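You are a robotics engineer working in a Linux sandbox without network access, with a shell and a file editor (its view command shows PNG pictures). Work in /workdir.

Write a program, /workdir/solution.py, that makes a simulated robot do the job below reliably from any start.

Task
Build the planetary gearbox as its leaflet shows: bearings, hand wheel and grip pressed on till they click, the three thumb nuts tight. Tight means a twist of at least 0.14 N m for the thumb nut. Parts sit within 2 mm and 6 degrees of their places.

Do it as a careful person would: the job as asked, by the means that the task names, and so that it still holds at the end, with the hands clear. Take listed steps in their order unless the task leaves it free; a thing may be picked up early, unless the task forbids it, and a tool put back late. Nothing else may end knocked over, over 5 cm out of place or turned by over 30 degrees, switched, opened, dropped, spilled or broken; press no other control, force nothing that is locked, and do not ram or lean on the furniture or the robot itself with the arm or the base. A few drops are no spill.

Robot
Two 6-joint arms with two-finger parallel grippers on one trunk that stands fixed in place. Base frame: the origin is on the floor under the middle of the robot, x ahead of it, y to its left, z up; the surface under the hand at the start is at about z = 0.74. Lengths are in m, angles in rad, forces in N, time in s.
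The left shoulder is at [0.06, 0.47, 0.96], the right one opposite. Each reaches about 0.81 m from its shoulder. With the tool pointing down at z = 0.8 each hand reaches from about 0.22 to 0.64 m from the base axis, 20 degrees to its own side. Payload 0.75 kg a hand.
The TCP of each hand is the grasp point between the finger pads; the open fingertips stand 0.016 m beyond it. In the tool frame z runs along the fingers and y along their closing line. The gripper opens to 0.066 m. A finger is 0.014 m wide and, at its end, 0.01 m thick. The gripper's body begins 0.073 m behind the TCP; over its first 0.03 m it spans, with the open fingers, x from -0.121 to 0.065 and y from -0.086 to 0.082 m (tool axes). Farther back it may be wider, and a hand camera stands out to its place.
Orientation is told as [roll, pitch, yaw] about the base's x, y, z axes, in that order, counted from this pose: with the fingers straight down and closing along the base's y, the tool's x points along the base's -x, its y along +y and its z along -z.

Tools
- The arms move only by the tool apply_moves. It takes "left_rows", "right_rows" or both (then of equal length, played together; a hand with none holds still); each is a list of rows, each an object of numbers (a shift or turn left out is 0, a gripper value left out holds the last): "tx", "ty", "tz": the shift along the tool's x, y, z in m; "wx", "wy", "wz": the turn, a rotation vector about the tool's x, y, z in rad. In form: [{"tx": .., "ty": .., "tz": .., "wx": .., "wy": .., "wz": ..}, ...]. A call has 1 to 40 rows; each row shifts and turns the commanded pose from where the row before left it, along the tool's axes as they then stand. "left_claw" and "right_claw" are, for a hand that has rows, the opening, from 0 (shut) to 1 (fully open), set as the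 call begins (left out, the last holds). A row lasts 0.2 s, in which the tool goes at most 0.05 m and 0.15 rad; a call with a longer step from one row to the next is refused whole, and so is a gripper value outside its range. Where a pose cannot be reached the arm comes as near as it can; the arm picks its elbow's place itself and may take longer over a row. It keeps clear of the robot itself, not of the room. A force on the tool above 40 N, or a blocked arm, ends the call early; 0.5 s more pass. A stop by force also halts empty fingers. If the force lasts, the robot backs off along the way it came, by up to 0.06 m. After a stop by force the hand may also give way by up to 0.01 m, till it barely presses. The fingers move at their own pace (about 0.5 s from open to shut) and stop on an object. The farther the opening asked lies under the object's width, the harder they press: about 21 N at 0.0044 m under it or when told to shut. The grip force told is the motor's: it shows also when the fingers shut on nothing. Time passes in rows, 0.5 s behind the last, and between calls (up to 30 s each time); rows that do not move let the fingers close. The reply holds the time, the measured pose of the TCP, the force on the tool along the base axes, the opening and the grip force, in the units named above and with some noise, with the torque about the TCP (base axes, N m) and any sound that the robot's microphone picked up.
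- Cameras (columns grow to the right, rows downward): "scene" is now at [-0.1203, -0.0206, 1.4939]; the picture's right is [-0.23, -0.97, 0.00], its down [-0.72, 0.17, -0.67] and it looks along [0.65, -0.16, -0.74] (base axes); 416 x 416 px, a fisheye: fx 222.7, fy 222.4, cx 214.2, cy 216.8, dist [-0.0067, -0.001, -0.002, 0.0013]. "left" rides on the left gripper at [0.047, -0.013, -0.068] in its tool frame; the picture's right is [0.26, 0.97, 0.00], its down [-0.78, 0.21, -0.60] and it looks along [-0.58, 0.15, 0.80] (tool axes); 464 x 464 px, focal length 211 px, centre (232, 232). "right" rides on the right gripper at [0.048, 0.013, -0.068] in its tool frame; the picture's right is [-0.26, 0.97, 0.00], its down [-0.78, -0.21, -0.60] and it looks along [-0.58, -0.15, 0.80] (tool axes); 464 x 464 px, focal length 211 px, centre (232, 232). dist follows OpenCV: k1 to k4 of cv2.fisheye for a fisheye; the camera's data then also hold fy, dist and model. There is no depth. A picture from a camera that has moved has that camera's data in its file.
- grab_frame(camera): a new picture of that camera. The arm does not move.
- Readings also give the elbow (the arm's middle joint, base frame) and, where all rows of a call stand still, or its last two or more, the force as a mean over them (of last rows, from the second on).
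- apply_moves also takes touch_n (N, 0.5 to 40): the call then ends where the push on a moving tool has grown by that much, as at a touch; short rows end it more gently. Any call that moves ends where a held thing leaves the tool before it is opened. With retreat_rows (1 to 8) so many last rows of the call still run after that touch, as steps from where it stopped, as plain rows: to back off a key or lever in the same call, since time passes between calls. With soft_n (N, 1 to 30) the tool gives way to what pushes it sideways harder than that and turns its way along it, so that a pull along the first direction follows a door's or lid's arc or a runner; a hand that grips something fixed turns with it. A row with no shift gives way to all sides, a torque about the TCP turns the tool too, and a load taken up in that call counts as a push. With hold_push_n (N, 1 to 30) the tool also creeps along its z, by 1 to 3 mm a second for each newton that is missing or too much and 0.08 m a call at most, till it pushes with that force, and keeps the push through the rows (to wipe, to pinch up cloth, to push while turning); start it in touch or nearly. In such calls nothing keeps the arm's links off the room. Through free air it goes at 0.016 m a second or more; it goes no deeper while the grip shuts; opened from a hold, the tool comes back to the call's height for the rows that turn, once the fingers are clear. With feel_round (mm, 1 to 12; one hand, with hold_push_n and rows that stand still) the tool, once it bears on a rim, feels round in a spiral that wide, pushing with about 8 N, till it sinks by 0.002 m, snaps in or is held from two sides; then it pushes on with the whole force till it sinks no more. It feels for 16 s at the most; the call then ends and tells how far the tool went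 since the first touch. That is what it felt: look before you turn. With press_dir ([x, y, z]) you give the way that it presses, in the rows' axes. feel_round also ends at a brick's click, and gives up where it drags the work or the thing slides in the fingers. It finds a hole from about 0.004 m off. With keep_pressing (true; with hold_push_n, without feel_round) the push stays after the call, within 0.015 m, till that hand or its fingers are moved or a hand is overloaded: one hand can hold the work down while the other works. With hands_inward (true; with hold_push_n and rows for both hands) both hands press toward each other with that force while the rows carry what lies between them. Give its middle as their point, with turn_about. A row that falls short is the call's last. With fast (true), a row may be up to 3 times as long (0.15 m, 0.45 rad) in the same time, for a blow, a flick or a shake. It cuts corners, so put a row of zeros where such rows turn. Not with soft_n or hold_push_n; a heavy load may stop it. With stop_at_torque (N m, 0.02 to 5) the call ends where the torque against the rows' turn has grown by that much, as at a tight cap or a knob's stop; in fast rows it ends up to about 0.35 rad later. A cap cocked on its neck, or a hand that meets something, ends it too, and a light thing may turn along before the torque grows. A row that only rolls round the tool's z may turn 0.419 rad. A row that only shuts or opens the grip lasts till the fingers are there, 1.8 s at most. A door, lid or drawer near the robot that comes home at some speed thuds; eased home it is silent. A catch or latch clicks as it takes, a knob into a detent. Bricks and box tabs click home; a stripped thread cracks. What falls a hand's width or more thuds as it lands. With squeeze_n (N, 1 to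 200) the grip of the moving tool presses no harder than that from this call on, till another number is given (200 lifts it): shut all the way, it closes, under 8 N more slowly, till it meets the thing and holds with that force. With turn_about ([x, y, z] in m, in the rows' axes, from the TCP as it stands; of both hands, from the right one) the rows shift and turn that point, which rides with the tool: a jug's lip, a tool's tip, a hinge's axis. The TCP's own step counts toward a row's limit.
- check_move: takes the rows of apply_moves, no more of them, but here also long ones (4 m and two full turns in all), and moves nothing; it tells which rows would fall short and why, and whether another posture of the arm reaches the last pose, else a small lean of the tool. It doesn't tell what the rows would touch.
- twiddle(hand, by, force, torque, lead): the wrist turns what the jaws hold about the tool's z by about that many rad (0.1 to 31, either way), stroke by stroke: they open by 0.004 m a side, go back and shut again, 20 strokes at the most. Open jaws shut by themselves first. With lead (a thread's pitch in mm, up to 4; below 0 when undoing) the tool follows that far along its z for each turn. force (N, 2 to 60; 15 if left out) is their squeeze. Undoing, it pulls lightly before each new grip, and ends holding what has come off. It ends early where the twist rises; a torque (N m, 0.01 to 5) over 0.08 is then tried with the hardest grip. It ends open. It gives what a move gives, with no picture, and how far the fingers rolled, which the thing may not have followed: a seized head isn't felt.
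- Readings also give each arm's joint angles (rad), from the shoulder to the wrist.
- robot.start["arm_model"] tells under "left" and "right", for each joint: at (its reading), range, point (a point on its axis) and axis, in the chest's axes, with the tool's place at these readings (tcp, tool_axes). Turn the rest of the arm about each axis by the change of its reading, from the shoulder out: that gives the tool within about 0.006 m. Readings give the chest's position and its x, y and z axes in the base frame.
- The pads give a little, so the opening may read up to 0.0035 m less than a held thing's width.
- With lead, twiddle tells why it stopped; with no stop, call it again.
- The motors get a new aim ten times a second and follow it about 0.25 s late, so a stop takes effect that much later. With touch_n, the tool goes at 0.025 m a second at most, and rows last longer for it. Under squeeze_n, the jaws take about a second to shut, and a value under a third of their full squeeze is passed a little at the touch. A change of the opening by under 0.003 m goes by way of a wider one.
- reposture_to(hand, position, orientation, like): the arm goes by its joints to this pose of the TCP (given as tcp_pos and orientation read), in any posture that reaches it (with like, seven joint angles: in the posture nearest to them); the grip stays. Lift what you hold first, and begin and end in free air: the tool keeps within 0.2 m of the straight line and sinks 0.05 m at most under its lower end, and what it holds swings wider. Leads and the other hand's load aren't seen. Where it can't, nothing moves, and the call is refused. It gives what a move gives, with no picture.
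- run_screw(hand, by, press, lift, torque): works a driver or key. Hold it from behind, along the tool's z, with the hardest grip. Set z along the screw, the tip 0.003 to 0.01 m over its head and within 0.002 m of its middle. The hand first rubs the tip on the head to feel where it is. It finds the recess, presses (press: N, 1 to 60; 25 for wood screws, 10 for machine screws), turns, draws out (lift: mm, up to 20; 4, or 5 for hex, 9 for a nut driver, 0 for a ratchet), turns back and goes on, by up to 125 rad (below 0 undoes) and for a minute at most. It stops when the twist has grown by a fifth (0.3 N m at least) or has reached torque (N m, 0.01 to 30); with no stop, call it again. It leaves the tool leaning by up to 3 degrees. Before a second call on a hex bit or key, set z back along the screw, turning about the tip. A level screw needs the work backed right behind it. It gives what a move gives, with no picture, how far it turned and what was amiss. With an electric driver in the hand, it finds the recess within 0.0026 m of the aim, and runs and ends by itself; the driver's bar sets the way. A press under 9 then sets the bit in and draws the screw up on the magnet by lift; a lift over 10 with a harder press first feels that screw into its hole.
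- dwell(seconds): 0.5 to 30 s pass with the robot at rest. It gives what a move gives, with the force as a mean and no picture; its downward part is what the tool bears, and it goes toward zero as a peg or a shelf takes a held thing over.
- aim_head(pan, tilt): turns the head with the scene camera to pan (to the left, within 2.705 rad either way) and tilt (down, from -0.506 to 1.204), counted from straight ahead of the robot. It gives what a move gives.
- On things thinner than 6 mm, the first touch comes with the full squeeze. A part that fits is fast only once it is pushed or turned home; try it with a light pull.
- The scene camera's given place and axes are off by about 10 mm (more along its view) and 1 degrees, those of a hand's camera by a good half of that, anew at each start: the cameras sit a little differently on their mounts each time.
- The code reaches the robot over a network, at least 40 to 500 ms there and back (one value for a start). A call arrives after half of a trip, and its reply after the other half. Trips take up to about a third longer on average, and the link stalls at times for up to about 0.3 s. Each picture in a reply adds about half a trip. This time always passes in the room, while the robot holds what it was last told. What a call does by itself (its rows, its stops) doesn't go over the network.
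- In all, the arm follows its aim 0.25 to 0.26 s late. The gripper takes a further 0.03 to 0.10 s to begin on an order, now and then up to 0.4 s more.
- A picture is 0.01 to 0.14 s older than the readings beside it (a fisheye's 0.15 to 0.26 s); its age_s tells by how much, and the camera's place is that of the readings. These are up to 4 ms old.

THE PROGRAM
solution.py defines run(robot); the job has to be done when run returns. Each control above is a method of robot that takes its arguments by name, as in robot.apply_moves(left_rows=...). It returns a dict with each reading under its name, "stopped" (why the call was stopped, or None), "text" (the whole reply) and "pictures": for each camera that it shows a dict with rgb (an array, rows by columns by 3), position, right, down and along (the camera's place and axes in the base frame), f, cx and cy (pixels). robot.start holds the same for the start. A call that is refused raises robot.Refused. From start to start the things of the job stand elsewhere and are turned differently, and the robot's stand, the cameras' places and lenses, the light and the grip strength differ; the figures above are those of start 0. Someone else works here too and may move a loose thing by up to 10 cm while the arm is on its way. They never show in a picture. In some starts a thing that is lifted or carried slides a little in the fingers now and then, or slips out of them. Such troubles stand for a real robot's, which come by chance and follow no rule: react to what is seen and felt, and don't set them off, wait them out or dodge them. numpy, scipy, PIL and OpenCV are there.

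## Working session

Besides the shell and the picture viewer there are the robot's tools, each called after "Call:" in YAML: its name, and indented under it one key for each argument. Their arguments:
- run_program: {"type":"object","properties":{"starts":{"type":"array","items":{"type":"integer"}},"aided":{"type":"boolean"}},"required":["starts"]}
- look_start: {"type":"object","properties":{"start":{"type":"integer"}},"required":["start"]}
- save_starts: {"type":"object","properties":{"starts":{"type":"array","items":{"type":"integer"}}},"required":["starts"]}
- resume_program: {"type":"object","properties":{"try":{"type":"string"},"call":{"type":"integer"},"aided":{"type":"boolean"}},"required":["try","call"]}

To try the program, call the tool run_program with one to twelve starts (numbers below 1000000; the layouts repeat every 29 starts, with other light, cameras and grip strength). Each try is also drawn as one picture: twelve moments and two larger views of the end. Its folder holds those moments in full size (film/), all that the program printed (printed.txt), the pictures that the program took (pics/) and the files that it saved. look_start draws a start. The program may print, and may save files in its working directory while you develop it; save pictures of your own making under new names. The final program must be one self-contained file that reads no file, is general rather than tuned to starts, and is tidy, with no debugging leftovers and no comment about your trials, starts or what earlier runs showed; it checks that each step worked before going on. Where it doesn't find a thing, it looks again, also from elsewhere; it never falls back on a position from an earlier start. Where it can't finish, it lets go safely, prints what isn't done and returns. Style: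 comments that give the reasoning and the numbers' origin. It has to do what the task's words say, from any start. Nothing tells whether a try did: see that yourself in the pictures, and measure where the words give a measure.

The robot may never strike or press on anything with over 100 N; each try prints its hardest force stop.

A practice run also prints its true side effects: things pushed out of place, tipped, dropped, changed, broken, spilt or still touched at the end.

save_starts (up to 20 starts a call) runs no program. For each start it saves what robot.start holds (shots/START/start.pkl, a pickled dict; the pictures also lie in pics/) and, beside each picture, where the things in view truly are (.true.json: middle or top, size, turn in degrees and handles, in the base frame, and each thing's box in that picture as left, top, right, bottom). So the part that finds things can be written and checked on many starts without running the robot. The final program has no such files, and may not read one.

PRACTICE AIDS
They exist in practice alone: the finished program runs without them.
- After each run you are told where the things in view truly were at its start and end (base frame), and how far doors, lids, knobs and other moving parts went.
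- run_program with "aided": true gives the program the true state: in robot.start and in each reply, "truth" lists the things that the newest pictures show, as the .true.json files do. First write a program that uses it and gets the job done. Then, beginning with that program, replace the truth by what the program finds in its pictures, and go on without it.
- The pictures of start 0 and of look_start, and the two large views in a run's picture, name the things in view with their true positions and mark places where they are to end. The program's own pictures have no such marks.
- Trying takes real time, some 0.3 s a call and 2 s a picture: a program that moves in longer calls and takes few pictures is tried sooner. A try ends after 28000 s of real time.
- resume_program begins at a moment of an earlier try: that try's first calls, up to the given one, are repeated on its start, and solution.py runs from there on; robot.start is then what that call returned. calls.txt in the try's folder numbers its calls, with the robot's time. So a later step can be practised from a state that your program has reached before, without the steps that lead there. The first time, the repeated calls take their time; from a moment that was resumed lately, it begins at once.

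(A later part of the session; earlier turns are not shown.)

```bash
cd /workdir && cat src/d_shapes.py && cat t_sp.py
```

```text
# ---------------------------------------------------------------- the parts
# Sizes in mm, measured in close pictures. A part's origin is the middle of its foot, and z is its axis.

TABLE, MAT = 0.740, 0.748
POSTS = polar(37.5, np.arange(3) * 2 * np.pi / 3)
CRANK = np.array([18.0, 0.0])  # the pin on the hand wheel
SQUARE = np.array([[1, 1], [-1, 1], [-1, -1], [1, -1], [1, 1]])
RED = np.array([0.7, -0.7, 0])


def base_shape():
    shape = Shape()
    shape.circle(75, 12, 120)
    shape.circle(75, 2, 60)
    shape.solid(75, 0, 12)
    for post in POSTS:
        shape.limb(3.95, 15, 59, 14, post)
        shape.circle(3, 61, 16, post)
        shape.solid(3.9, 12, 60, at=post)
    shape.circle(3.3, 19.6, 12)
    return shape


def sun_shape():
    shape = Shape()
    shape.circle(15.5, 14, 36)
    shape.solid(21, 0, 13)
    shape.limb(3.95, 16, 59, 14)
    shape.solid(3.9, 13, 61.5)
    shape.solid(2.8, 61.5, 68)
    return shape


def planet_shape():
    shape = Shape()
    shape.circle(15.5, 14, 36)
    shape.circle(11.3, 13.2, 36)
    shape.circle(11.2, 8, 24)
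    shape.circle(5.1, 8, 24)
    shape.circle(15.5, 0, 36)
    shape.circle(5.1, 0, 24)
    shape.solid(21, 0, 13.2, 11.3)
    shape.solid(15, 0, 8, 5.1)
    return shape


def bearing_shape():
    """Steel mirrors its surroundings; only the red seal has edges that keep their place."""
    shape = Shape()
    shape.circle(8.95, 7, 36, colour=-RED)
    shape.circle(5.9, 7, 24, colour=RED)
    shape.circle(8.95, 0, 36, colour=RED)
    shape.circle(5.9, 0, 24, colour=-RED)
    shape.solid(11, 0, 7, 4.2)
    return shape


def ring_shape():
    shape = Shape()
    shape.circle(68.2, 14, 180)
    shape.circle(68.2, 0, 120)
    shape.solid(68.2, 0, 14, 54)
    return shape


def spacer_shape():
    """The black spacer is darker than whatever lies beside it."""
    shape = Shape()
    shape.limb(7, 0.5, 15.5, 12, colour=BRIGHT)
    for z in (0, 16):
        shape.circle(7, z, 32)
        shape.circle(4.5, z, 22)
    shape.solid(7, 0, 16, 4.5)
    return shape


def carrier_shape():
    shape = Shape()
    shape.tube(15.5, 11.3, 10, 36)
    shape.circle(5, 4, 14)
    shape.solid(15.5, 0, 4, 5)
    for post in POSTS:
        shape.tube(10.5, 4.4, 10, 28, post)
        along = post / 37.5
        for across in (7.5 * along[::-1] * [-1, 1], 7.5 * along[::-1] * [1, -1]):
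            for z in (0, 10):
                shape.outline([[*along * 15 + across, z], [*along * 29 + across, z]], 6)
        for out in (19, 22, 25, 28):
            shape.solid(7.2, 0, 10, at=along * out)
    return shape


def nut_shape():
    """A knurled disc on a boss, in which the bore begins wider."""
    shape = Shape()
    shape.tube(8, 0, 4.5, 24)
    shape.tube(12.2, 0, 14, 40, low=4.5)
    shape.circle(4, 14, 18)
    shape.circle(4.9, 0, 24, colour=-BRIGHT)
    return shape


def wheel_shape():
    shape = Shape()
    shape.circle(27.1, 10, 64, colour=-RED)
    shape.circle(27.1, 0, 64, colour=-RED)
    shape.solid(27.1, 0, 10)
    shape.outline(np.c_[2.9 * SQUARE, np.full(5, 10)], 4, RED)
    shape.limb(3.9, 14, 21, 6, CRANK, RED)
    shape.circle(3.5, 21.7, 16, CRANK, RED)
    shape.solid(3.5, 10, 21.5, at=CRANK)
    return shape


def grip_shape():
    """A cylinder with a rounded top and a hole in its foot."""
    shape = Shape()
    shape.tube(8, 0, 22.5, 32)
    shape.circle(6.2, 25, 24)
    shape.solid(6.2, 22, 25)
    shape.circle(4.2, 0, 20, colour=-BRIGHT)
    return shape


class Kind:
    """A sort of part: its outer radius and height, how wide it is where it is held, and how high up that is.

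    period: the turn after which it fits again, 0 if any will do. falls: the tilts at which it lies when it has
    fallen over. perch: how high it waits on a peg. straddle: the opening with which the fingertips press on it."""

    def __init__(self, name, count, colour, shape, radius, height, width, level, straddle, period=0.0, falls=(),
                 perch=0):
        self.name, self.count, self.colour, self.shape = name, count, colour, shape
        self.radius, self.height, self.width, self.level = radius * MM, height * MM, width * MM, level * MM
        self.straddle, self.period, self.falls, self.perch = straddle * MM, period, falls, perch * MM


SIDE, HEAD = np.pi / 2, np.pi
SUN = Kind("sun gear", 1, "white", sun_shape(), 21, 68, 8, 52, 0, falls=(1.85,))
PLANET = Kind("planet gear", 3, "gold", planet_shape(), 21, 14, 42, 8, 24, falls=(SIDE, HEAD))
BEARING = Kind("ball bearing", 4, "seal", bearing_shape(), 11, 7, 22, 5, 11.5, falls=(SIDE,), perch=6)
RING = Kind("ring gear", 1, "teal", ring_shape(), 68, 14, 14, 10, 0)
SPACER = Kind("spacer", 4, "black", spacer_shape(), 7, 16, 14, 9, 10, falls=(SIDE,))
CARRIER = Kind("carrier", 1, "blue", carrier_shape(), 48, 10, 15, 7, 23, 2 * np.pi / 3, (HEAD,))
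NUT = Kind("thumb nut", 3, "gold", nut_shape(), 12.5, 14, 25, 9.5, 12, falls=(0.7, SIDE, HEAD))
WHEEL = Kind("hand wheel", 1, "red", wheel_shape(), 27, 10, 54, 7, 12)
GRIP = Kind("grip", 1, "white", grip_shape(), 8, 25, 16, 14, 0, falls=(SIDE, HEAD))
KINDS = SUN, PLANET, BEARING, RING, SPACER, CARRIER, NUT, WHEEL, GRIP
BASE = base_shape()


class Part:
    """A part at a pose; the score (1 at most) tells how well it showed in a picture taken from that distance."""

    def __init__(self, kind, pose, score=1.0, distance=0.0):
        self.kind, self.pose, self.score, self.distance = kind, pose, score, distance

    @property
    def middle(self):
        return carry(self.pose, UP * min(self.kind.height, 0.025) / 2)

    def overlaps(self, other):
        return np.linalg.norm((self.middle - other.middle)[:2]) < 0.012 or any(
            b.kind.shape.distance(carry(inv(b.pose), a.middle)) < 0.6 * min(a.kind.radius, 0.02)
            for a, b in ((self, other), (other, self)))


class Seat(Part):
    """A part's place on the base, and the way there.

    Built from heights of the part's foot over the mat (mm): where it ends, where it meets a pin, where it meets
    teeth or a square (with so many to a turn) that it has to be turned to, and where the fingers let it go."""

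    def __init__(self, kind, at, foot, pins, teeth, count, release, click):
        super().__init__(kind, shift(*np.r_[at, foot] * MM))
        self.gates = [((height - foot) * MM, height in pins) for height in pins + teeth]
        self.entry, self.release = self.gates[0][0], (release - foot) * MM
        self.pitch, self.click = count and 2 * np.pi / count, click
        self.steepest = 0.32 if kind is NUT else 0.5  # the hand's lean; a nut is turned about the hand's own axis


def leaflet():
    """The seats in the leaflet's order. Each part rests on the one before; the posts end at 61 mm, the sun's shaft
    at 80. A bearing's pocket has no room for the fingers."""
    middle, posts = [(0, 0)], list(POSTS)
    return [Seat(kind, at, *way) for kind, places, *way in (
        (SUN, middle, 12, [19.6], [], 0, 12, False),
        (PLANET, posts, 12, [61], [26, 20], 15, 13, False),
        (BEARING, posts, 20, [61], [], 0, 27, True),
        (RING, middle, 12, [], [26, 22], 45, 14, False),
        (SPACER, posts, 27, [61], [], 0, 30, False),
        (CARRIER, middle, 43, [80, 61], [], 0, 46, False),
        (BEARING, middle, 47, [80], [], 0, 54, True),
        (NUT, posts, 53, [61], [], 0, 53, False),
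        (SPACER, middle, 54, [80], [], 0, 58, False),
        (WHEEL, middle, 70, [], [80], 4, 74, True),
        (GRIP, middle, 80, [92], [], 0, 86, True)) for at in places]
"""spacer fits replayed: held, on its post, bare post"""
from D import *
import sys,collections
from multiprocessing import Pool
def one(d):
    cv2.setNumThreads(1); fits,tr=pickle.load(open(f'runs/{d}/fits.pkl','rb')); ctx=pickle.load(open(f'runs/{d}/ctx.pkl','rb')); out=[]; seats=leaflet(); last={}; prev=None
    for f in fits:
        n=f[0][0]
        if n not in ctx: continue
        if f[1]=='sight' and not ctx[n]['held']: last[len(ctx[n]['fitted'])]=f
        if f[1]=='held' and f[3]=='spacer':
            first=prev!=f[3] or n-pn>12
            if first or n%3==0:
                p,b,C,F,T=replay(d,n); j=Job.__new__(Job); j.bench=b; j.arm=type('A',(),dict(tool=C['tool'],width=C['width']))(); j.held=Part(SPACER,C['held'][1],.5)
                try: g=j.see_held(p,True); e=gap(g.pose,f[4]); out.append(('held',g.share,f[5],np.linalg.norm(e[3:])*1e3,np.degrees(np.hypot(*e[:2])),d[9:]+':%d'%n))
                except Mishap: out.append(('held',0,f[5],0,0,d[9:]+':%d'%n))
        if f[1]=='held': prev,pn=f[3],n
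    for k,f in last.items():
        if k+1 not in last: continue
        for y,s in((1,k),(0,k+1)):
            if seats[s].kind is SPACER:
                p,b,C,F,T=replay(d,f[0][0]); b.base=[g for g in F if g[1]=='base'][-1][4]
                if not y: b.add(seats[k])
                j=Job.__new__(Job); j.bench=b; j.held=None; g=j.sight(p,seats[s]); out.append((('on' if y else 'bare')+'TS'[s<12],g.share,f[5],(g.pose-b.place(seats[s]))[2,3]*1e3,Survey(p,b).fill(Part(SPACER,g.pose)),d[9:]+':%d'%f[0][0]))
    return out
if __name__=='__main__':
    with Pool(2) as P: R=sum(P.map(one,[p.split('/')[1] for r in sys.argv[1:] for p in sorted(glob.glob(f'runs/{r}_start*/out.txt'))]),[])
    pickle.dump(R,open('/tmp/sp.pkl','wb'))
    for k in sorted({r[0] for r in R}):
        v=sorted([r for r in R if r[0]==k],key=lambda r:r[1],reverse='bare' in k); A=np.array([r[1:5] for r in v],float); print(k,len(v),'med',np.median(A,0).round(2),'p5',np.percentile(A,5,0).round(2),'p95',np.percentile(A,95,0).round(2)); print('   ',[(r[5],*np.round(r[1:5],2).tolist()) for r in v[:4]])
```

```bash
cd /workdir && cat src/c_vision.py && diff /tmp/src_028/c_vision.py src/c_vision.py
```

```text
# ---------------------------------------------------------------- pictures and the fit of a shape to their edges

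FOCAL, CENTRE, SIZE = 210.9, 231.5, 464  # hand cameras; the centre counted from the first pixel's middle


def pixels(points):
    """Where points given in a hand camera's frame appear."""
    return points[..., :2] / np.maximum(points[..., 2:], 0.004) * FOCAL + CENTRE


def sample(image, uv):
    uv = np.asarray(uv, np.float32)
    flat = uv.reshape(1, -1, 2) if uv.ndim < 3 else uv
    values = cv2.remap(image, flat[..., 0], flat[..., 1], cv2.INTER_LINEAR)
    return values.reshape(uv.shape[:-1] + image.shape[2:])


ANY = np.zeros(3)


class Shape:
    """Edge points of a thing, with upright solid or hollow cylinders that stand for its bulk. Built in mm.

    An edge may name a mix of red, green and blue that rises across it: outward for a circle that is seen from above,
    inward for one seen from below."""

    def __init__(self):
        self.marks = np.zeros((0, 3, 3))  # for each edge point: its place, its tangent and its colour
        self.limbs, self.solids = [], []

    def add(self, points, tangents, colour):
        self.marks = np.vstack([self.marks, np.stack(np.broadcast_arrays(points * MM, tangents, colour), 1)])

    def outline(self, corners, n, colour=ANY):
        for a, b in zip(np.array(corners), np.array(corners)[1:]):
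            self.add(a + np.outer((np.arange(n) + 0.5) / n, b - a), (b - a) / np.linalg.norm(b - a), colour)

    def circle(self, radius, z, n, at=(0, 0), colour=ANY):
        angle = np.arange(n) * 2 * np.pi / n
        self.add(np.c_[polar(radius, angle) + at, np.full(n, z)], np.c_[polar(1, angle + np.pi / 2), np.zeros(n)],
                 colour)

    def limb(self, radius, low, high, n, at=(0, 0), colour=ANY):
        """The two lines along which a cylinder's side turns away from the eye."""
        heights = low + (high - low) * (np.arange(n) + 0.5) / n
        self.limbs.append((np.array(at) * MM, radius * MM, heights * MM, colour))

    def solid(self, radius, low, high, bore=0, at=(0, 0)):
        self.solids.append(np.array([*at, low, high, radius, bore]) * MM)

    def tube(self, radius, bore, high, n, at=(0, 0), low=0):
        for z in (low, high):
            self.circle(radius, z, n, at)
            if bore:
                self.circle(bore, z, max(12, int(n * bore / radius)), at)
        self.limb(radius, low + 0.5, high - 0.5, int(high - low) // 2, at)
        self.solid(radius, low, high, bore, at)

    def join(self, other, X, edges):
        """Take in the bulk, and perhaps the edge points, of another shape that stands upright at X."""
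        for x, y, low, high, radius, bore in other.solids:
            x, y, z = carry(X, np.array([x, y, 0]))
            self.solids.append(np.array([x, y, low + z, high + z, radius, bore]))
        if edges:
            self.add(carry(X, other.marks[:, 0]) / MM, other.marks[:, 1] @ X[:3, :3].T, other.marks[:, 2])

    def distance(self, points):
        """How far points are from the bulk; below zero inside."""
        x, y, low, high, radius, bore = np.array(self.solids).T
        out, z = np.hypot(points[..., :1] - x, points[..., 1:2] - y), points[..., 2:]
        return np.maximum(np.maximum(out - radius, np.where(bore > 0, bore - out, -1)),
                          np.maximum(z - high, low - z)).min(-1)

    def edges(self, eye):
        marks = [self.marks]
        for at, radius, heights, colour in self.limbs:
            spread = np.arccos(min(1.0, radius / np.linalg.norm(eye[:2] - at)))
            for side in (-1, 1):
                foot = np.r_[at + polar(radius, heading(eye[:2] - at) + side * spread), 0]
                marks.append(np.stack(np.broadcast_arrays(foot + np.outer(heights, UP), side * UP, colour), 1))
        return np.vstack(marks)

    def hides(self, points, eye):
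        """Which points' rays to the eye pass through a solid (shrunk by 0.1 mm, to spare its own edges)."""
        if not self.solids:
            return np.zeros(len(points), bool)
        x, y, low, high, radius, bore = np.array(self.solids).T
        ray = (eye - points)[:, :, None] + 1e-9
        ends = (low + 0.1 * MM - points[:, 2:]) / ray[:, 2], (high - 0.1 * MM - points[:, 2:]) / ray[:, 2]
        enter, leave = np.clip(np.minimum(*ends), 0, 1), np.clip(np.maximum(*ends), 0, 1)
        x, y = points[:, :1] - x, points[:, 1:2] - y
        closest = np.clip(-(x * ray[:, 0] + y * ray[:, 1]) / (ray[:, 0] ** 2 + ray[:, 1] ** 2), enter, leave)
        first, least, last = (np.hypot(x + t * ray[:, 0], y + t * ray[:, 1]) for t in (enter, closest, leave))
        return ((leave > enter) & (least < radius - 0.05 * MM) & (np.maximum(first, last) > bore + 0.05 * MM)).any(1)


def lattice(reach, step, axes):
    """Shifts on a regular grid along these axes (rows)."""
    steps = np.arange(-round(reach / step), round(reach / step) + 1) * step
    return np.stack(np.meshgrid(*[steps] * len(axes)), -1).reshape(-1, len(axes)) @ axes


class Fit:
    """A fitted pose and the information that the picture gave about it. share: how many of the edge points agree
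    with the picture. support: the strength of those that do, less a little for each of the others."""

    def __init__(self, pose, information, share, support):
        self.pose, self.information, self.share, self.support = pose, information, share, support


class Picture:
    """A hand camera's picture, with the camera's pose and a mask of what the fingers cover."""

    def __init__(self, rgb, camera, covered):
        self.rgb, self.camera, self.covered = rgb, camera, covered
        self.smooth = cv2.GaussianBlur(rgb.astype(np.float32), (0, 0), 0.6)
        self.slope = [cv2.Scharr(self.smooth, -1, *order) / 32 for order in ((1, 0), (0, 1))]

    def project(self, points):
        return pixels(carry(inv(self.camera), points))

    def clear(self, uv):
        index = np.clip(np.round(uv).astype(int), 0, SIZE - 1)
        return (np.abs(uv - CENTRE) < CENTRE - 4).all(-1) & (self.covered[index[..., 1], index[..., 0]] == 0)

    def trace(self, X, points, tangents):
        """The pixels of a shape's edge points and the edges' normals there."""
        uv = self.project(carry(X, points))
        along = self.project(carry(X, points + 0.1 * MM * tangents)) - uv
        along /= np.linalg.norm(along, axis=1, keepdims=True) + 1e-12
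        return uv, np.c_[-along[:, 1], along[:, 0]]

    def marks(self, shape, X, others):
        """The marks of a shape at X that neither it nor the others (shape, pose) hide. Where several crowd into
        two pixels, as on a circle seen edge on, one stands for them all."""
        eye = self.camera[:3, 3]
        marks = shape.edges(carry(inv(X), eye))
        for other, Y in ((shape, X), *others):
            marks = marks[~other.hides(carry(inv(Y) @ X, marks[:, 0]), carry(inv(Y), eye))]
        cells = np.round(self.project(carry(X, marks[:, 0])) / 2) @ [1, SIZE]
        return marks[np.unique(cells, return_index=True)[1]]

    def visible(self, shape, X, others=()):
        marks = self.marks(shape, X, others)
        return marks[self.clear(self.project(carry(X, marks[:, 0])))].transpose(1, 0, 2)

    def contrast(self, uv, normals, colours):
        """How much the picture changes per pixel across edges at these places."""
        change = sample(self.slope[0], uv) * normals[..., :1] + sample(self.slope[1], uv) * normals[..., 1:]
        return np.where(colours.any(-1), (change * colours).sum(-1), np.sqrt(np.square(change).mean(-1)))

    def search(self, shape, poses, shifts, keep, others=()):
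        """Try every pose at every shift, and return the few that have the most contrast under their edges."""
        scores = []
        for X in poses:
            points, tangents, colours = self.marks(shape, X, others).transpose(1, 0, 2)
            if not len(points):
                scores.append(np.zeros(len(shifts)))
                continue
            uv = self.project(carry(X, points) + shifts[:, None])
            size, clear = self.contrast(uv, self.trace(X, points, tangents)[1], colours), self.clear(uv)
            scores.append((clear * (size / (np.abs(size) + 6) - 0.3)).sum(1))  # 0.3: what chance gives
        scores, found = np.array(scores), []
        for _ in range(keep):
            pose, best = np.unravel_index(scores.argmax(), scores.shape)
            scores[pose, np.linalg.norm(shifts - shifts[best], axis=1) < 3 * MM] = -np.inf
            found.append(shift(*shifts[best]) @ poses[pose])
        return found

    def seek(self, uv, normals, colours, reach):
        """The offset to the likeliest edge along each normal, and its weight (0 where there is none)."""
        steps = np.arange(-reach - 1, reach + 1.1, 0.5)
        path = uv[:, None] + steps[:, None] * normals[:, None]
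        size = self.contrast(path, normals[:, None], colours[:, None])
        inner = size[:, 2:-2]
        peak = (inner >= size[:, 1:-3]) & (inner > size[:, 3:-1]) & (inner > 2.5)  # 2.5: above the grain
        score = peak * inner / (np.abs(inner) + 12) * np.exp(-0.5 * (steps[2:-2] / (0.55 * reach)) ** 2)
        best, row = score.argmax(1) + 2, np.arange(len(uv))
        before, top, after = size[row, best - 2], size[row, best], size[row, best + 2]
        fine = np.clip(0.5 * (before - after) / np.minimum(before - 2 * top + after, -1e-6), -0.6, 0.6)
        return steps[best] + fine, np.where(score.max(1) > 0, top / (np.abs(top) + 12), 0)

    def fit(self, shape, X, trust, reaches=(6, 4, 3, 2, 2), others=(), guess=None):
        """Draw the shape from X onto the picture's edges; trust is the information behind guess (X if None)."""
        guess = X if guess is None else guess
        for reach in reaches:
            points, tangents, colours = self.visible(shape, X, others)
            if len(points) < 8:
                return Fit(X, np.zeros((6, 6)), 0.0, -np.inf)
            uv, normals = self.trace(X, points, tangents)
            offset, strength = self.seek(uv, normals, colours, reach)
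            found = uv + offset[:, None] * normals
            for _ in range(3):
                uv, normals = self.trace(X, points, tangents)
                miss = ((found - uv) * normals).sum(1)
                J = self.sensitivity(X, points, normals)
                weight = strength / (1 + (miss / (0.28 * reach)) ** 2) / 0.4 ** 2  # an edge is good to 0.4 px
                information = J.T @ (J * weight[:, None])
                X = nudge(X, np.linalg.solve(information + trust, J.T @ (weight * miss) + trust @ gap(guess, X)))
        agree = (np.abs(miss) < 0.8) & (strength > 0)
        return Fit(X, information, agree.mean(), np.where(agree, strength, -0.25).sum())

    def sensitivity(self, X, points, normals):
        """How far each edge point's pixel moves along its normal for each part of a nudge of X."""
        world = carry(X, points)
        local = carry(inv(self.camera), world)
        push = np.c_[normals, -(normals * local[:, :2]).sum(1) / local[:, 2]] * FOCAL / local[:, 2:]
        push = push @ self.camera[:3, :3].T
        return np.c_[np.cross(world - X[:3, 3], push), push]


# ---------------------------------------------------------------- the fingers as their camera sees them
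# Measured in pictures at several openings: the tip is an edge from x = -0.7 to 9.3 mm at z = 16 mm, and the
# two outlines that show run back from its ends with these slopes.

TIP_NEAR, TIP_FAR = np.array([9.3, 0.5, 16]), np.array([-0.7, 0, 16])
RUN_NEAR, RUN_FAR = np.array([0.1674, 0.519, -1]), np.array([-0.3612, 0.0984, -1])
BRIGHT = np.ones(3) / 3


def finger_shape(width):
    shape = Shape()
    for side in (-1, 1):
        mirror, half = np.array([1, side, 1]), np.array([0, width / MM / 2, 0])
        for a, b, n in ((TIP_NEAR + 0.2 * (TIP_FAR - TIP_NEAR), TIP_NEAR + 0.8 * (TIP_FAR - TIP_NEAR), 4),
                        (TIP_FAR + 2 * RUN_FAR, TIP_FAR + 46 * RUN_FAR, 24),
                        (TIP_NEAR + 19 * RUN_NEAR, TIP_NEAR + 2 * RUN_NEAR, 14)):
            shape.outline([(end + half) * mirror for end in (a, b)[::side]], n, BRIGHT)
    return shape


def finger_mask(mount, width, margin=3):
    blade = [TIP_NEAR, TIP_FAR, TIP_FAR + 70 * RUN_FAR, TIP_NEAR + 50 * RUN_NEAR, (17.6, 3, -34), (-26, 40, -54)]
    root = [(16, 3, -22), (16, 22, -16), (17, 45, -30), (19, 50, -54), (19, 4, -54), (-26, 50, -54), (-26, 7, -54)]
    mask = np.zeros((SIZE, SIZE), np.uint8)
    for side in (-1, 1):
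        for corners in (blade, root):
            corners = (np.array(corners) * MM + [0, width / 2, 0]) * [1, side, 1]
            cv2.fillConvexPoly(mask, cv2.convexHull(np.round(pixels(carry(inv(mount), corners))).astype(np.int32)), 1)
    return cv2.dilate(mask, np.ones((2 * margin + 1,) * 2, np.uint8))


def sight_fingers(rgb, mount, width):
    """The tool's pose in a picture whose camera is put at the given mount, which may be 15 mm off.

    The fingers have windows with edges much like their outline. Only beside the outline is it bright, and
    several guesses are followed up, of which the one that agrees best wins."""
    picture, shape = Picture(rgb, mount, np.zeros((SIZE, SIZE), np.uint8)), finger_shape(width)
    grey = np.sqrt(cv2.GaussianBlur(picture.smooth.mean(2), (0, 0), 1.5) + 1)
    shifts = np.mgrid[-15:15.1:1.5, -15:15.1:1.5, -15:15.1:1.5].reshape(3, -1).T * MM
    normals = picture.trace(np.eye(4), shape.marks[:, 0], shape.marks[:, 1])[1]
    uv = picture.project(shape.marks[:, 0] + shifts[:, None])
    score, fits = (sample(grey, uv + 4 * normals) - sample(grey, uv - 4 * normals)).sum(1), []
    for _ in range(16):
        best = shifts[score.argmax()]
        score[np.linalg.norm(shifts - best, axis=1) < 3.1 * MM] = -np.inf
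        fits.append(picture.fit(shape, shift(*best), weights(0.012, 0.012, 0.012, 0.01, 0.01, 0.01), (8, 5, 3, 2),
                                guess=np.eye(4)))
    return max(fits, key=lambda fit: fit.share)
82c82
<                 marks.append(np.stack(np.broadcast_arrays(foot + np.outer(heights, UP), -side * UP, colour), 1))
---
>                 marks.append(np.stack(np.broadcast_arrays(foot + np.outer(heights, UP), side * UP, colour), 1))
```

```bash
cd /workdir && sed -n 1,360p src/h_job.py
```

```text
# ---------------------------------------------------------------- the job

TRAVEL = 0.90  # what hangs from the hand at this height clears the gearbox
HOVER = 8 * MM
TIGHT = 0.21  # N m: the 0.14 that the task asks for, and the 0.07 that the wrist's friction adds to the reading
STROKE = 2.85  # the wrist rolls this far either way
FARTHER = np.repeat([1, 30], 3)  # weighs a turn (rad) against a shift (m)
LEAD = 1.25 * MM * STROKE / np.pi  # how far a stroke takes a nut down its M8 thread


class GiveUp(Exception):
    """The job cannot go on."""


class Job:
    def __init__(self, robot):
        self.link, self.bench = Link(robot), Bench()
        self.arms = [Arm(self.link, side) for side in ("left", "right")]
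        self.arm = self.arms[1]  # the one at work
        self.held = self.source = None  # its part, with the pose in the tool's frame, and where the tool took it
        self.lost = False  # whether a part may have fallen onto the gearbox

    # ------------------------------------------------------------ looking round

    def park(self, arm):
        """Out to the arm's own side, clear of the other arm and of the mat."""
        point = np.array([0.32, -0.44 * arm.sense, 1.0])
        arm.travel(hand_pose(point, heading(point - arm.shoulder), 0.3), 0.95, FULL_OPENING)

    def use(self, arm):
        if arm is not self.arm:
            self.park(self.arm)
        self.arm = arm

    def tour(self, arm, poses):
        """A shot (arm, picture, joint readings, opening) from each pose."""
        self.use(arm)
        arm.travel(poses[0], TRAVEL, FULL_OPENING)
        shots = []
        for X in poses:
            arm.glide([X, X])
            shots.append((arm, arm.snap(), arm.joints, arm.width))
        return shots

    def overview(self, arm, lap):
        """Shots of an arm's half of the table; later laps look from nearer and from other sides."""
        ys = {"left": (0.44, 0.18), "right": (-0.34, -0.08)}[arm.side]
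        aims = [(0.35, ys[0]), (0.55, ys[0]), (0.55, ys[1]), (0.35, ys[1])]
        if lap:
            ys = np.linspace(ys[0], 0.05, 4)
            aims = [(x, y) for x, way in ((0.31, 1), (0.46, -1), (0.61, 1)) for y in ys[::way]]
        views = [(np.r_[aim, MAT], 0.24 if lap else 0.28, (0, 0.5, -0.5)[lap % 3]) for aim in aims]
        if self.bench.mat is None:  # with the wall's place unknown, the hand keeps square to it
            return self.tour(arm, [arm.view(point, distance) for point, distance, _ in views])
        return self.tour(arm, [self.viewpoint(arm, *view) for view in views])

    def search(self, lap):
        self.bench.mirages = []
        for arm in sorted(self.arms, key=lambda arm: arm is not self.arm):
            for _, *shot in self.overview(arm, lap):
                note(arm.picture(*shot), self.bench)

    def take_bearings(self, lap):
        """Measure the cameras' mounts and the joints' errors, and find the base, the mat and the parts."""
        bench, overview, fingers, shots = self.bench, [], [], []
        for arm in self.arms:
            own = self.overview(arm, lap)
            fit = sight_fingers(np.mean([rgb for _, rgb, *_ in own], 0), arm.given_mount, arm.width)
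            arm.offsets, arm.sag, arm.mount = np.zeros(6), np.zeros(2), inv(fit.pose) @ arm.given_mount
            overview, fingers = overview + own, fingers + [(arm.given_mount, fit)]
        _, middle = max((spot_base(arm.picture(*shot)) for arm, *shot in overview), key=lambda spot: spot[0])
        for arm in self.arms[::-1]:  # views that differ in every joint: distance, swing, pitch and roll
            views = [arm.view(np.r_[middle, MAT + 0.02], *view) for view in (
                (0.2, 0, 0, -1.1), (0.17, -0.5, 0.3, -0.5), (0.24, 0, 0.5, 0), (0.17, 0, 0, 0),
                (0.22, 0.5, 0.3, 0.5), (0.18, 0, 0, 1.1), (0.26, 0.3, 0.15, -0.3), (0.2, -0.3, 0.1, 0.6))]
            shots += self.tour(arm, [raised(X, max(0.0, 0.86 - X[2, 3])) for X in views])
        bench.base = measure_arms(self.arms, shots, fingers, shift(*middle, MAT))
        if bench.base is None:
            raise Mishap("the pictures do not agree on where the base is")
        groups = [[shot for shot in overview + shots[::3] if shot[0] is arm] for arm in self.arms]
        bench.lay_out(find_mat(groups, bench.base))
        for arm, *shot in shots[2::4] + overview:
            note(arm.picture(*shot), bench)

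    def prepare(self):
        for lap in range(4):
            try:
                self.take_bearings(lap)
                break
            except Mishap as mishap:
                print(mishap)
        else:
            raise GiveUp("the base was not found")
        try:
            self.draw_base()
        except Mishap as mishap:
            print(mishap)
            self.let_go()

    def draw_base(self):
        """A stretched arm is too coarse for the work on the posts, so a base that stands far out is slid nearer, by
        the post that leads the way."""
        bench, way = self.bench, self.bench.drawing(self.arms)
        if not way.any():
            return
        post = max(carry(bench.base, np.c_[POSTS, np.full(3, 35)] * MM), key=lambda post: post @ way)
        arm, X = self.stance(post, lambda pitch: PAD, (0.035,))
        X = self.approach(arm, X, 0.04, 0.035)
        if arm.lower(X[2, 3]) < 6 * MM:
            arm.grip(0, 3)
            start = arm.tool
            arm.glide([shift(*way * (k + 1) / 10) @ X for k in range(10)])
            bench.base = shift(*(arm.tool - start)[:2, 3]) @ bench.base
        arm.grip(0.035, 3)
        arm.rise(0.05)
        self.review()

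    def review(self, swing=0.0, pitch=0.0):
        """Look at the whole gearbox, with an empty hand and the arm that has to lean the least there."""
        point = carry(self.bench.base, UP * 0.03)
        self.use(min(self.arms, key=lambda arm: (needed_pitch(arm, point), arm is not self.arm)))
        self.arm.travel(self.viewpoint(self.arm, point, 0.18, swing, pitch), TRAVEL, FULL_OPENING)
        return self.observe()

    def viewpoint(self, arm, point, distance, swing=0.0, pitch=0.0):
        """A view of a point with the hand clear and the elbow bent, if need be by less swing and more pitch."""
        views = []
        for share, more in ((1, 0), (1, 0.2), (0, 0), (0, 0.2), (1, 0.4), (0, 0.4), (0, 0.6)):
            X = arm.view(point, distance, swing * share, pitch + more)
            while self.bench.room(X, FULL_OPENING) < 12 * MM:
                X = raised(X, 0.01)
            stretched = not arm.reaches(raised(X, max(0.0, TRAVEL - X[2, 3])), 0.5)
            views.append((max(0, self.bench.trespass(X)) + (not arm.reaches(X, 0.2)) + 0.005 * stretched, X))
            if views[-1][0] == 0:
                break
        return min(views, key=lambda view: view[0])[1]

    def find(self, seat):
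        """A loose part for a seat, as a close picture has just shown it. A doubtful one has to wait till the table
        has been searched for a better."""
        bench, kind, fitter = self.bench, seat.kind, self.fitter(seat)
        for lap, enough in enumerate((1.3, 1.1, 0.95)):
            if lap:
                self.search(lap)
            for _ in range(8):
                parts = [part for part in bench.loose if part.kind is kind]
                if not parts:
                    break
                part = max(parts, key=lambda part: min(part.score, 0.8) - 0.05 * tilt(part.pose)
                           - 0.15 * np.linalg.norm(part.middle - fitter.shoulder) - bench.doubt(part) / 2)
                arm = fitter if needed_pitch(fitter, part.middle) < 0.5 else min(
                    self.arms, key=lambda arm: np.linalg.norm(part.middle - arm.shoulder))
                self.use(arm)
                arm.travel(self.viewpoint(arm, part.middle, 0.17, (0, 0.4, -0.4)[lap]), TRAVEL, FULL_OPENING)
                picture, aim = arm.look(), part.middle
                note(picture, bench)
                near = [part for part in bench.loose if part.kind is kind and np.linalg.norm(part.middle - aim) < 0.03]
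                for part in sorted(near, key=lambda part: np.linalg.norm(part.middle - aim)):
                    fit = locate(picture, part, bench)
                    if fit.share > 0.35 and fit.share + part.score > enough + bench.doubt(part) * (lap < 2):
                        part.pose, part.score = bench.grounded(kind, fit.pose, picture), 1.0
                        bench.remove(part)
                        bench.loose.append(part)
                        return part
                    bench.discard(part)
        raise GiveUp(f"no {kind.name} was found")

    def stray(self, seat):
        """A small part for this seat that has fallen onto the gearbox, or None."""
        bench, views = self.bench, []
        if seat.kind in (RING, CARRIER):
            return None
        for view in ((-0.8, 0.3), (0.8, 0.3), (0, 0)):
            picture = self.review(*view)
            views.insert(0, Picture(picture.rgb, inv(bench.base) @ picture.camera, picture.covered))
        X = fallen(views, seat.kind, bench)
        return None if X is None else Part(seat.kind, bench.base @ X)

    def fitter(self, seat):
        """The arm that has to lean the least at a seat."""
        return min(self.arms, key=lambda arm: needed_pitch(arm, carry(self.bench.place(seat), UP * 0.02)))

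    def see_held(self, picture, first=False):
        """Find how the part sits in the fingers. The pads fix it across, but it may slide and pivot on them. After
        the first sight, a poor one changes nothing, and one that agrees with it is averaged in."""
        arm, held, kind = self.arm, self.held, self.held.kind
        if not -5 * MM < arm.width - span(kind, held.pose) < 4 * MM:
            raise Mishap(f"the fingers' opening does not fit the {kind.name}")
        if kind is SPACER:  # it stands in front of the fingers, and has few edges to spare
            picture = Picture(picture.rgb, picture.camera, 0 * picture.covered)
        pad, guess = arm.tool @ shift(*PAD), arm.tool @ held.pose
        faint = kind.colour in ("black", "white")  # the way it was taken tells its tilt better than a picture does
        for steps, sway in ((0, 0.012) if faint else (4, 0.04), (11, 0.04)):  # caught on a pin, it may pivot by 0.9 rad
            trust = weights_in(pad, guess, 0.015, sway, 0.02 if kind is CARRIER else 0.1, 2 * MM, 0.4 * MM, 2 * MM)
            pivots = [pad @ turn(1, 0.08 * step) @ inv(pad) @ guess for step in range(-steps, steps + 1)]
            slides = picture.search(kind.shape, pivots, lattice(6 * MM, 1 * MM, pad[:3, ::2].T), 3)
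            fit = max([picture.fit(kind.shape, guess, trust, (4, 3, 2, 2))]
                      + [picture.fit(kind.shape, X, trust, (3, 2, 2)) for X in slides],
                      key=lambda fit: fit.support * (1 - min(0.2, np.linalg.norm(gap(fit.pose, guess) * FARTHER))))
            if fit.share > (0.5 - 0.1 * faint if first else 0.7 * held.score):
                break
        if first and fit.share < 0.3:
            raise Mishap(f"the {kind.name} does not show between the fingers")
        if kind.radius < 0.015:  # the plane between the pads tells a small part's distance better than its size does
            across, middle = pad[:3, 1], Part(kind, fit.pose).middle
            fit.pose = slid(fit.pose, picture.camera[:3, 3], middle, across, across @ pad[:3, 3], 0.8)
        change = gap(fit.pose, guess)
        if first or fit.share > 0.7 * held.score:
            agrees = not first and np.linalg.norm(change[:3]) < 0.05 and np.linalg.norm(change[3:]) < 1.5 * MM
            held.pose = inv(arm.tool) @ nudge(guess, change * (0.4 if agrees else 1))
            held.score = max(fit.share, held.score * (not first))
        return fit

    def see_base(self, picture, seat=None):
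        """Follow the base, which the part on a seat may hide. The pose is kept as this arm sees it here, with what
        error its calibration has left. The posts mirror their surroundings, which falsifies a single picture's yaw
        by up to a degree, so the yaw changes slowly unless a search shows clearly that the base has been moved:
        where the posts are hidden, gear teeth can mimic a dozen of their edge points."""
        bench, start = self.bench, level(self.bench.base, MAT)
        others = self.carried() + ([(seat.kind.shape, bench.place(seat))] if seat else [])
        trust = weights(0.002, 0.002, 0.0025 if self.held else 0.008, 3 * MM, 3 * MM, 0.4 * MM)
        fit = picture.fit(bench.gearbox, start, trust, (8, 6, 4, 3, 2, 2), others)
        trust[2, 2] = 1 / 0.03 ** 2
        for reach, spin, gain in ((0, 0.2, 14), (0.015, 0.3, 14), (0.11, 1.05, 35)):  # turned, dragged, carried off
            if not reach:
                places, around = [level(fit.pose, fit.pose[2, 3])], STILL
            elif fit.share < 0.45:
                places = picture.search(bench.gearbox, [start], lattice(reach, reach / 30, LEVEL), 2, others)
                around = lattice(3 * MM, 1.5 * MM, LEVEL)
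            else:
                break
            least = fit.support + gain
            for X in places:
                spun = [X @ turn(2, angle) for angle in np.arange(-spin, spin, 0.025)]
                X, = picture.search(bench.gearbox, spun, around, 1, others)
                better = picture.fit(bench.gearbox, X, trust, (4, 3, 2, 2), others)
                if better.support > max(least, fit.support):
                    fit = better
        if fit.share < 0.35:
            raise Mishap("the base does not show where it was")
        bench.base = level(fit.pose, fit.pose[2, 3])
        return fit

    def carried(self):
        return [(self.held.kind.shape, self.arm.tool @ self.held.pose)] if self.held else []

    def observe(self, seat=None):
        """Bring the held part and the base up to date, from a new picture. A planet is apt to show poorly among the
        other gears."""
        picture = self.arm.look()
        if self.held and self.see_held(picture).share < 0.45 * self.held.score and self.held.kind is not PLANET:
            raise Mishap(f"the {self.held.kind.name} no longer shows as it was held")
        self.see_base(picture, seat)
        return picture

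    def see_crank(self, picture, seat):
        """Bring the grip's seat up to date, since the wheel is free to turn."""
        wheel = self.bench.fitted[-1]
        fit = self.sight(picture, wheel)
        if fit.share > 0.45:
            wheel.pose = level(inv(self.bench.base) @ fit.pose, wheel.pose[2, 3])
            seat.pose = shift(*carry(inv(self.bench.base) @ fit.pose, np.r_[CRANK, 10] * MM))

    # ------------------------------------------------------------ taking and setting down

    def plan(self, part, seat):
        """The arm, tool pose and opening to take a part with: straight for its seat if that can be done, else for
        setting it down upright within the reach of the arm that works at the seat."""
        bench, kind, best = self.bench, part.kind, (np.inf,)
        spots, sequels = bench.spots(kind, self.fitter(seat)), {}
        for cramped in (False, True):
            for pitch in sorted([*PITCHES[1::2], 0.05, 0.15, 0.85], key=abs, reverse=bool(lying(part.pose))):
                if best[0] < 1.5 * cramped + 0.5 * abs(pitch) + 0.3:
                    continue
                for arm in self.arms:
                    for cost, X, opening in bench.grasps(arm, part, pitch, cramped)[:8]:
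                        in_hand, cost = gripped(part, X), cost + 1.5 * cramped + 0.1 * (arm is not self.arm)
                        if cost > best[0]:
                            break
                        key = arm, *np.round(np.r_[in_hand[:3, 2] * 10, in_hand[:2, 3] * 50]), kind is WHEEL and cost
                        if key not in sequels:
                            sequels[key] = bench.placing(arm, seat, in_hand)[0]
                            if sequels[key] == np.inf and cost + 1 + righting(kind, in_hand)[0] < best[0]:
                                sequels[key] = 1 + bench.setting(arm, kind, in_hand, spots)[0]
                        best = min(best, (cost + sequels[key], arm, X, opening), key=lambda way: way[0])
        if best[0] == np.inf:
            bench.discard(part)
            raise Mishap(f"no hand can get at this {kind.name}")
        return best[1:]

    def grasp(self, part, arm, X, opening):
        """Take a part with the tool at X, which follows the part as closer pictures correct its pose."""
        kind, handle, least = part.kind, carry(inv(part.pose) @ X, PAD), X[2, 3] - 2.5 * MM
        self.use(arm)
        self.bench.spurned.append(X)  # until the grasp is seen to hold
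        self.lost = self.bench.aboard(part.middle)
        arm.travel(raised(X, 0.046), TRAVEL, opening)
        shares = []
        for attempt in range(4):
            before = part.pose
            shares.append(self.see_loose(arm.look(), part, not attempt).share)
            if shares[-1] < (0.2 if max(shares) > 0.5 else 0.35):  # the fingers' shadow may dim what was plain before
                raise Mishap(f"the {kind.name} is no longer where it was")
            X = follow_part(part, before, handle) @ X
            X[2, 3] = max(X[2, 3], least)
            if attempt and np.hypot(*(X - arm.tool)[:2, 3]) < 1.5 * MM:
                break
            arm.arrive(raised(X, 0.022), 1 * MM, 2)
        if arm.lower(X[2, 3]) > 4 * MM:
            raise Mishap(f"the fingers did not get down beside the {kind.name}")
        arm.grip(0, 3)
        self.held, self.source = Part(kind, gripped(part, arm.tool)), arm.tool
        if arm.rise(0.04):
            raise Mishap(f"the {kind.name} did not come up")
        self.see_held(arm.look(), first=True)
        self.held.pose = righted(kind, self.held.pose)
        self.bench.remove(part)
        self.bench.spurned.pop()
        self.lost = False
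        self.bench.pegs += [part.pose[:3, 3]] * (kind is BEARING)

    def see_loose(self, picture, part, first):
        """Bring a loose part's pose up to date, if it shows well. Far out, two views place it up to 15 mm apart."""
        kind, sway = part.kind, 0.01 if upright(part.pose) else 0.05
        others = self.bench.things(part.middle, 0.06, part)
        trust = weights(sway, sway, 0.05, 4 * MM, 4 * MM, 1.5 * MM + kind.perch / 2)
        for reach in (10 * MM, 18 * MM)[:1 + first]:
            fit = max((picture.fit(kind.shape, X, trust, (4, 3, 2, 2), others, part.pose)
                       for X in picture.search(kind.shape, [part.pose], lattice(reach, 0.7 * MM, LEVEL), 3, others)),
                      key=lambda fit: fit.support)
            if fit.share > 0.35:
                part.pose = self.bench.grounded(kind, fit.pose, picture)
                break
        return fit

    def let_go(self):
        """Open the fingers well clear of the part, and lift them off it."""
        self.arm.grip(self.arm.width + SLACK + 1.5 * MM, 3)
        self.held = None
        self.arm.rise(0.04)

    def set_down(self, seat):
        """Put the held part on a bare spot of the mat, or back where it came from if there is none."""
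        arm, held = self.arm, self.held
        cost, X = self.bench.setting(arm, held.kind, held.pose, self.bench.spots(held.kind, self.fitter(seat)))
        X = X if cost < np.inf else self.source
        arm.travel(raised(X, 0.03), TRAVEL)
        self.see_held(arm.look())
        ground = MAT + 0.5 * MM if cost < np.inf else lowest(held.kind, X @ held.pose)
        arm.lower(arm.tool[2, 3] - lowest(held.kind, arm.tool @ held.pose) + ground)
        self.bench.loose.append(Part(held.kind, arm.tool @ held.pose, 1.0, 1.0))
        self.let_go()

    def fetch(self, seat):
        """Get a part into a hand that can take it to its seat; returns the tool's pose there."""
        for _ in range(5):
            if not self.held:
                part = self.lost and self.stray(seat) or self.find(seat)
```

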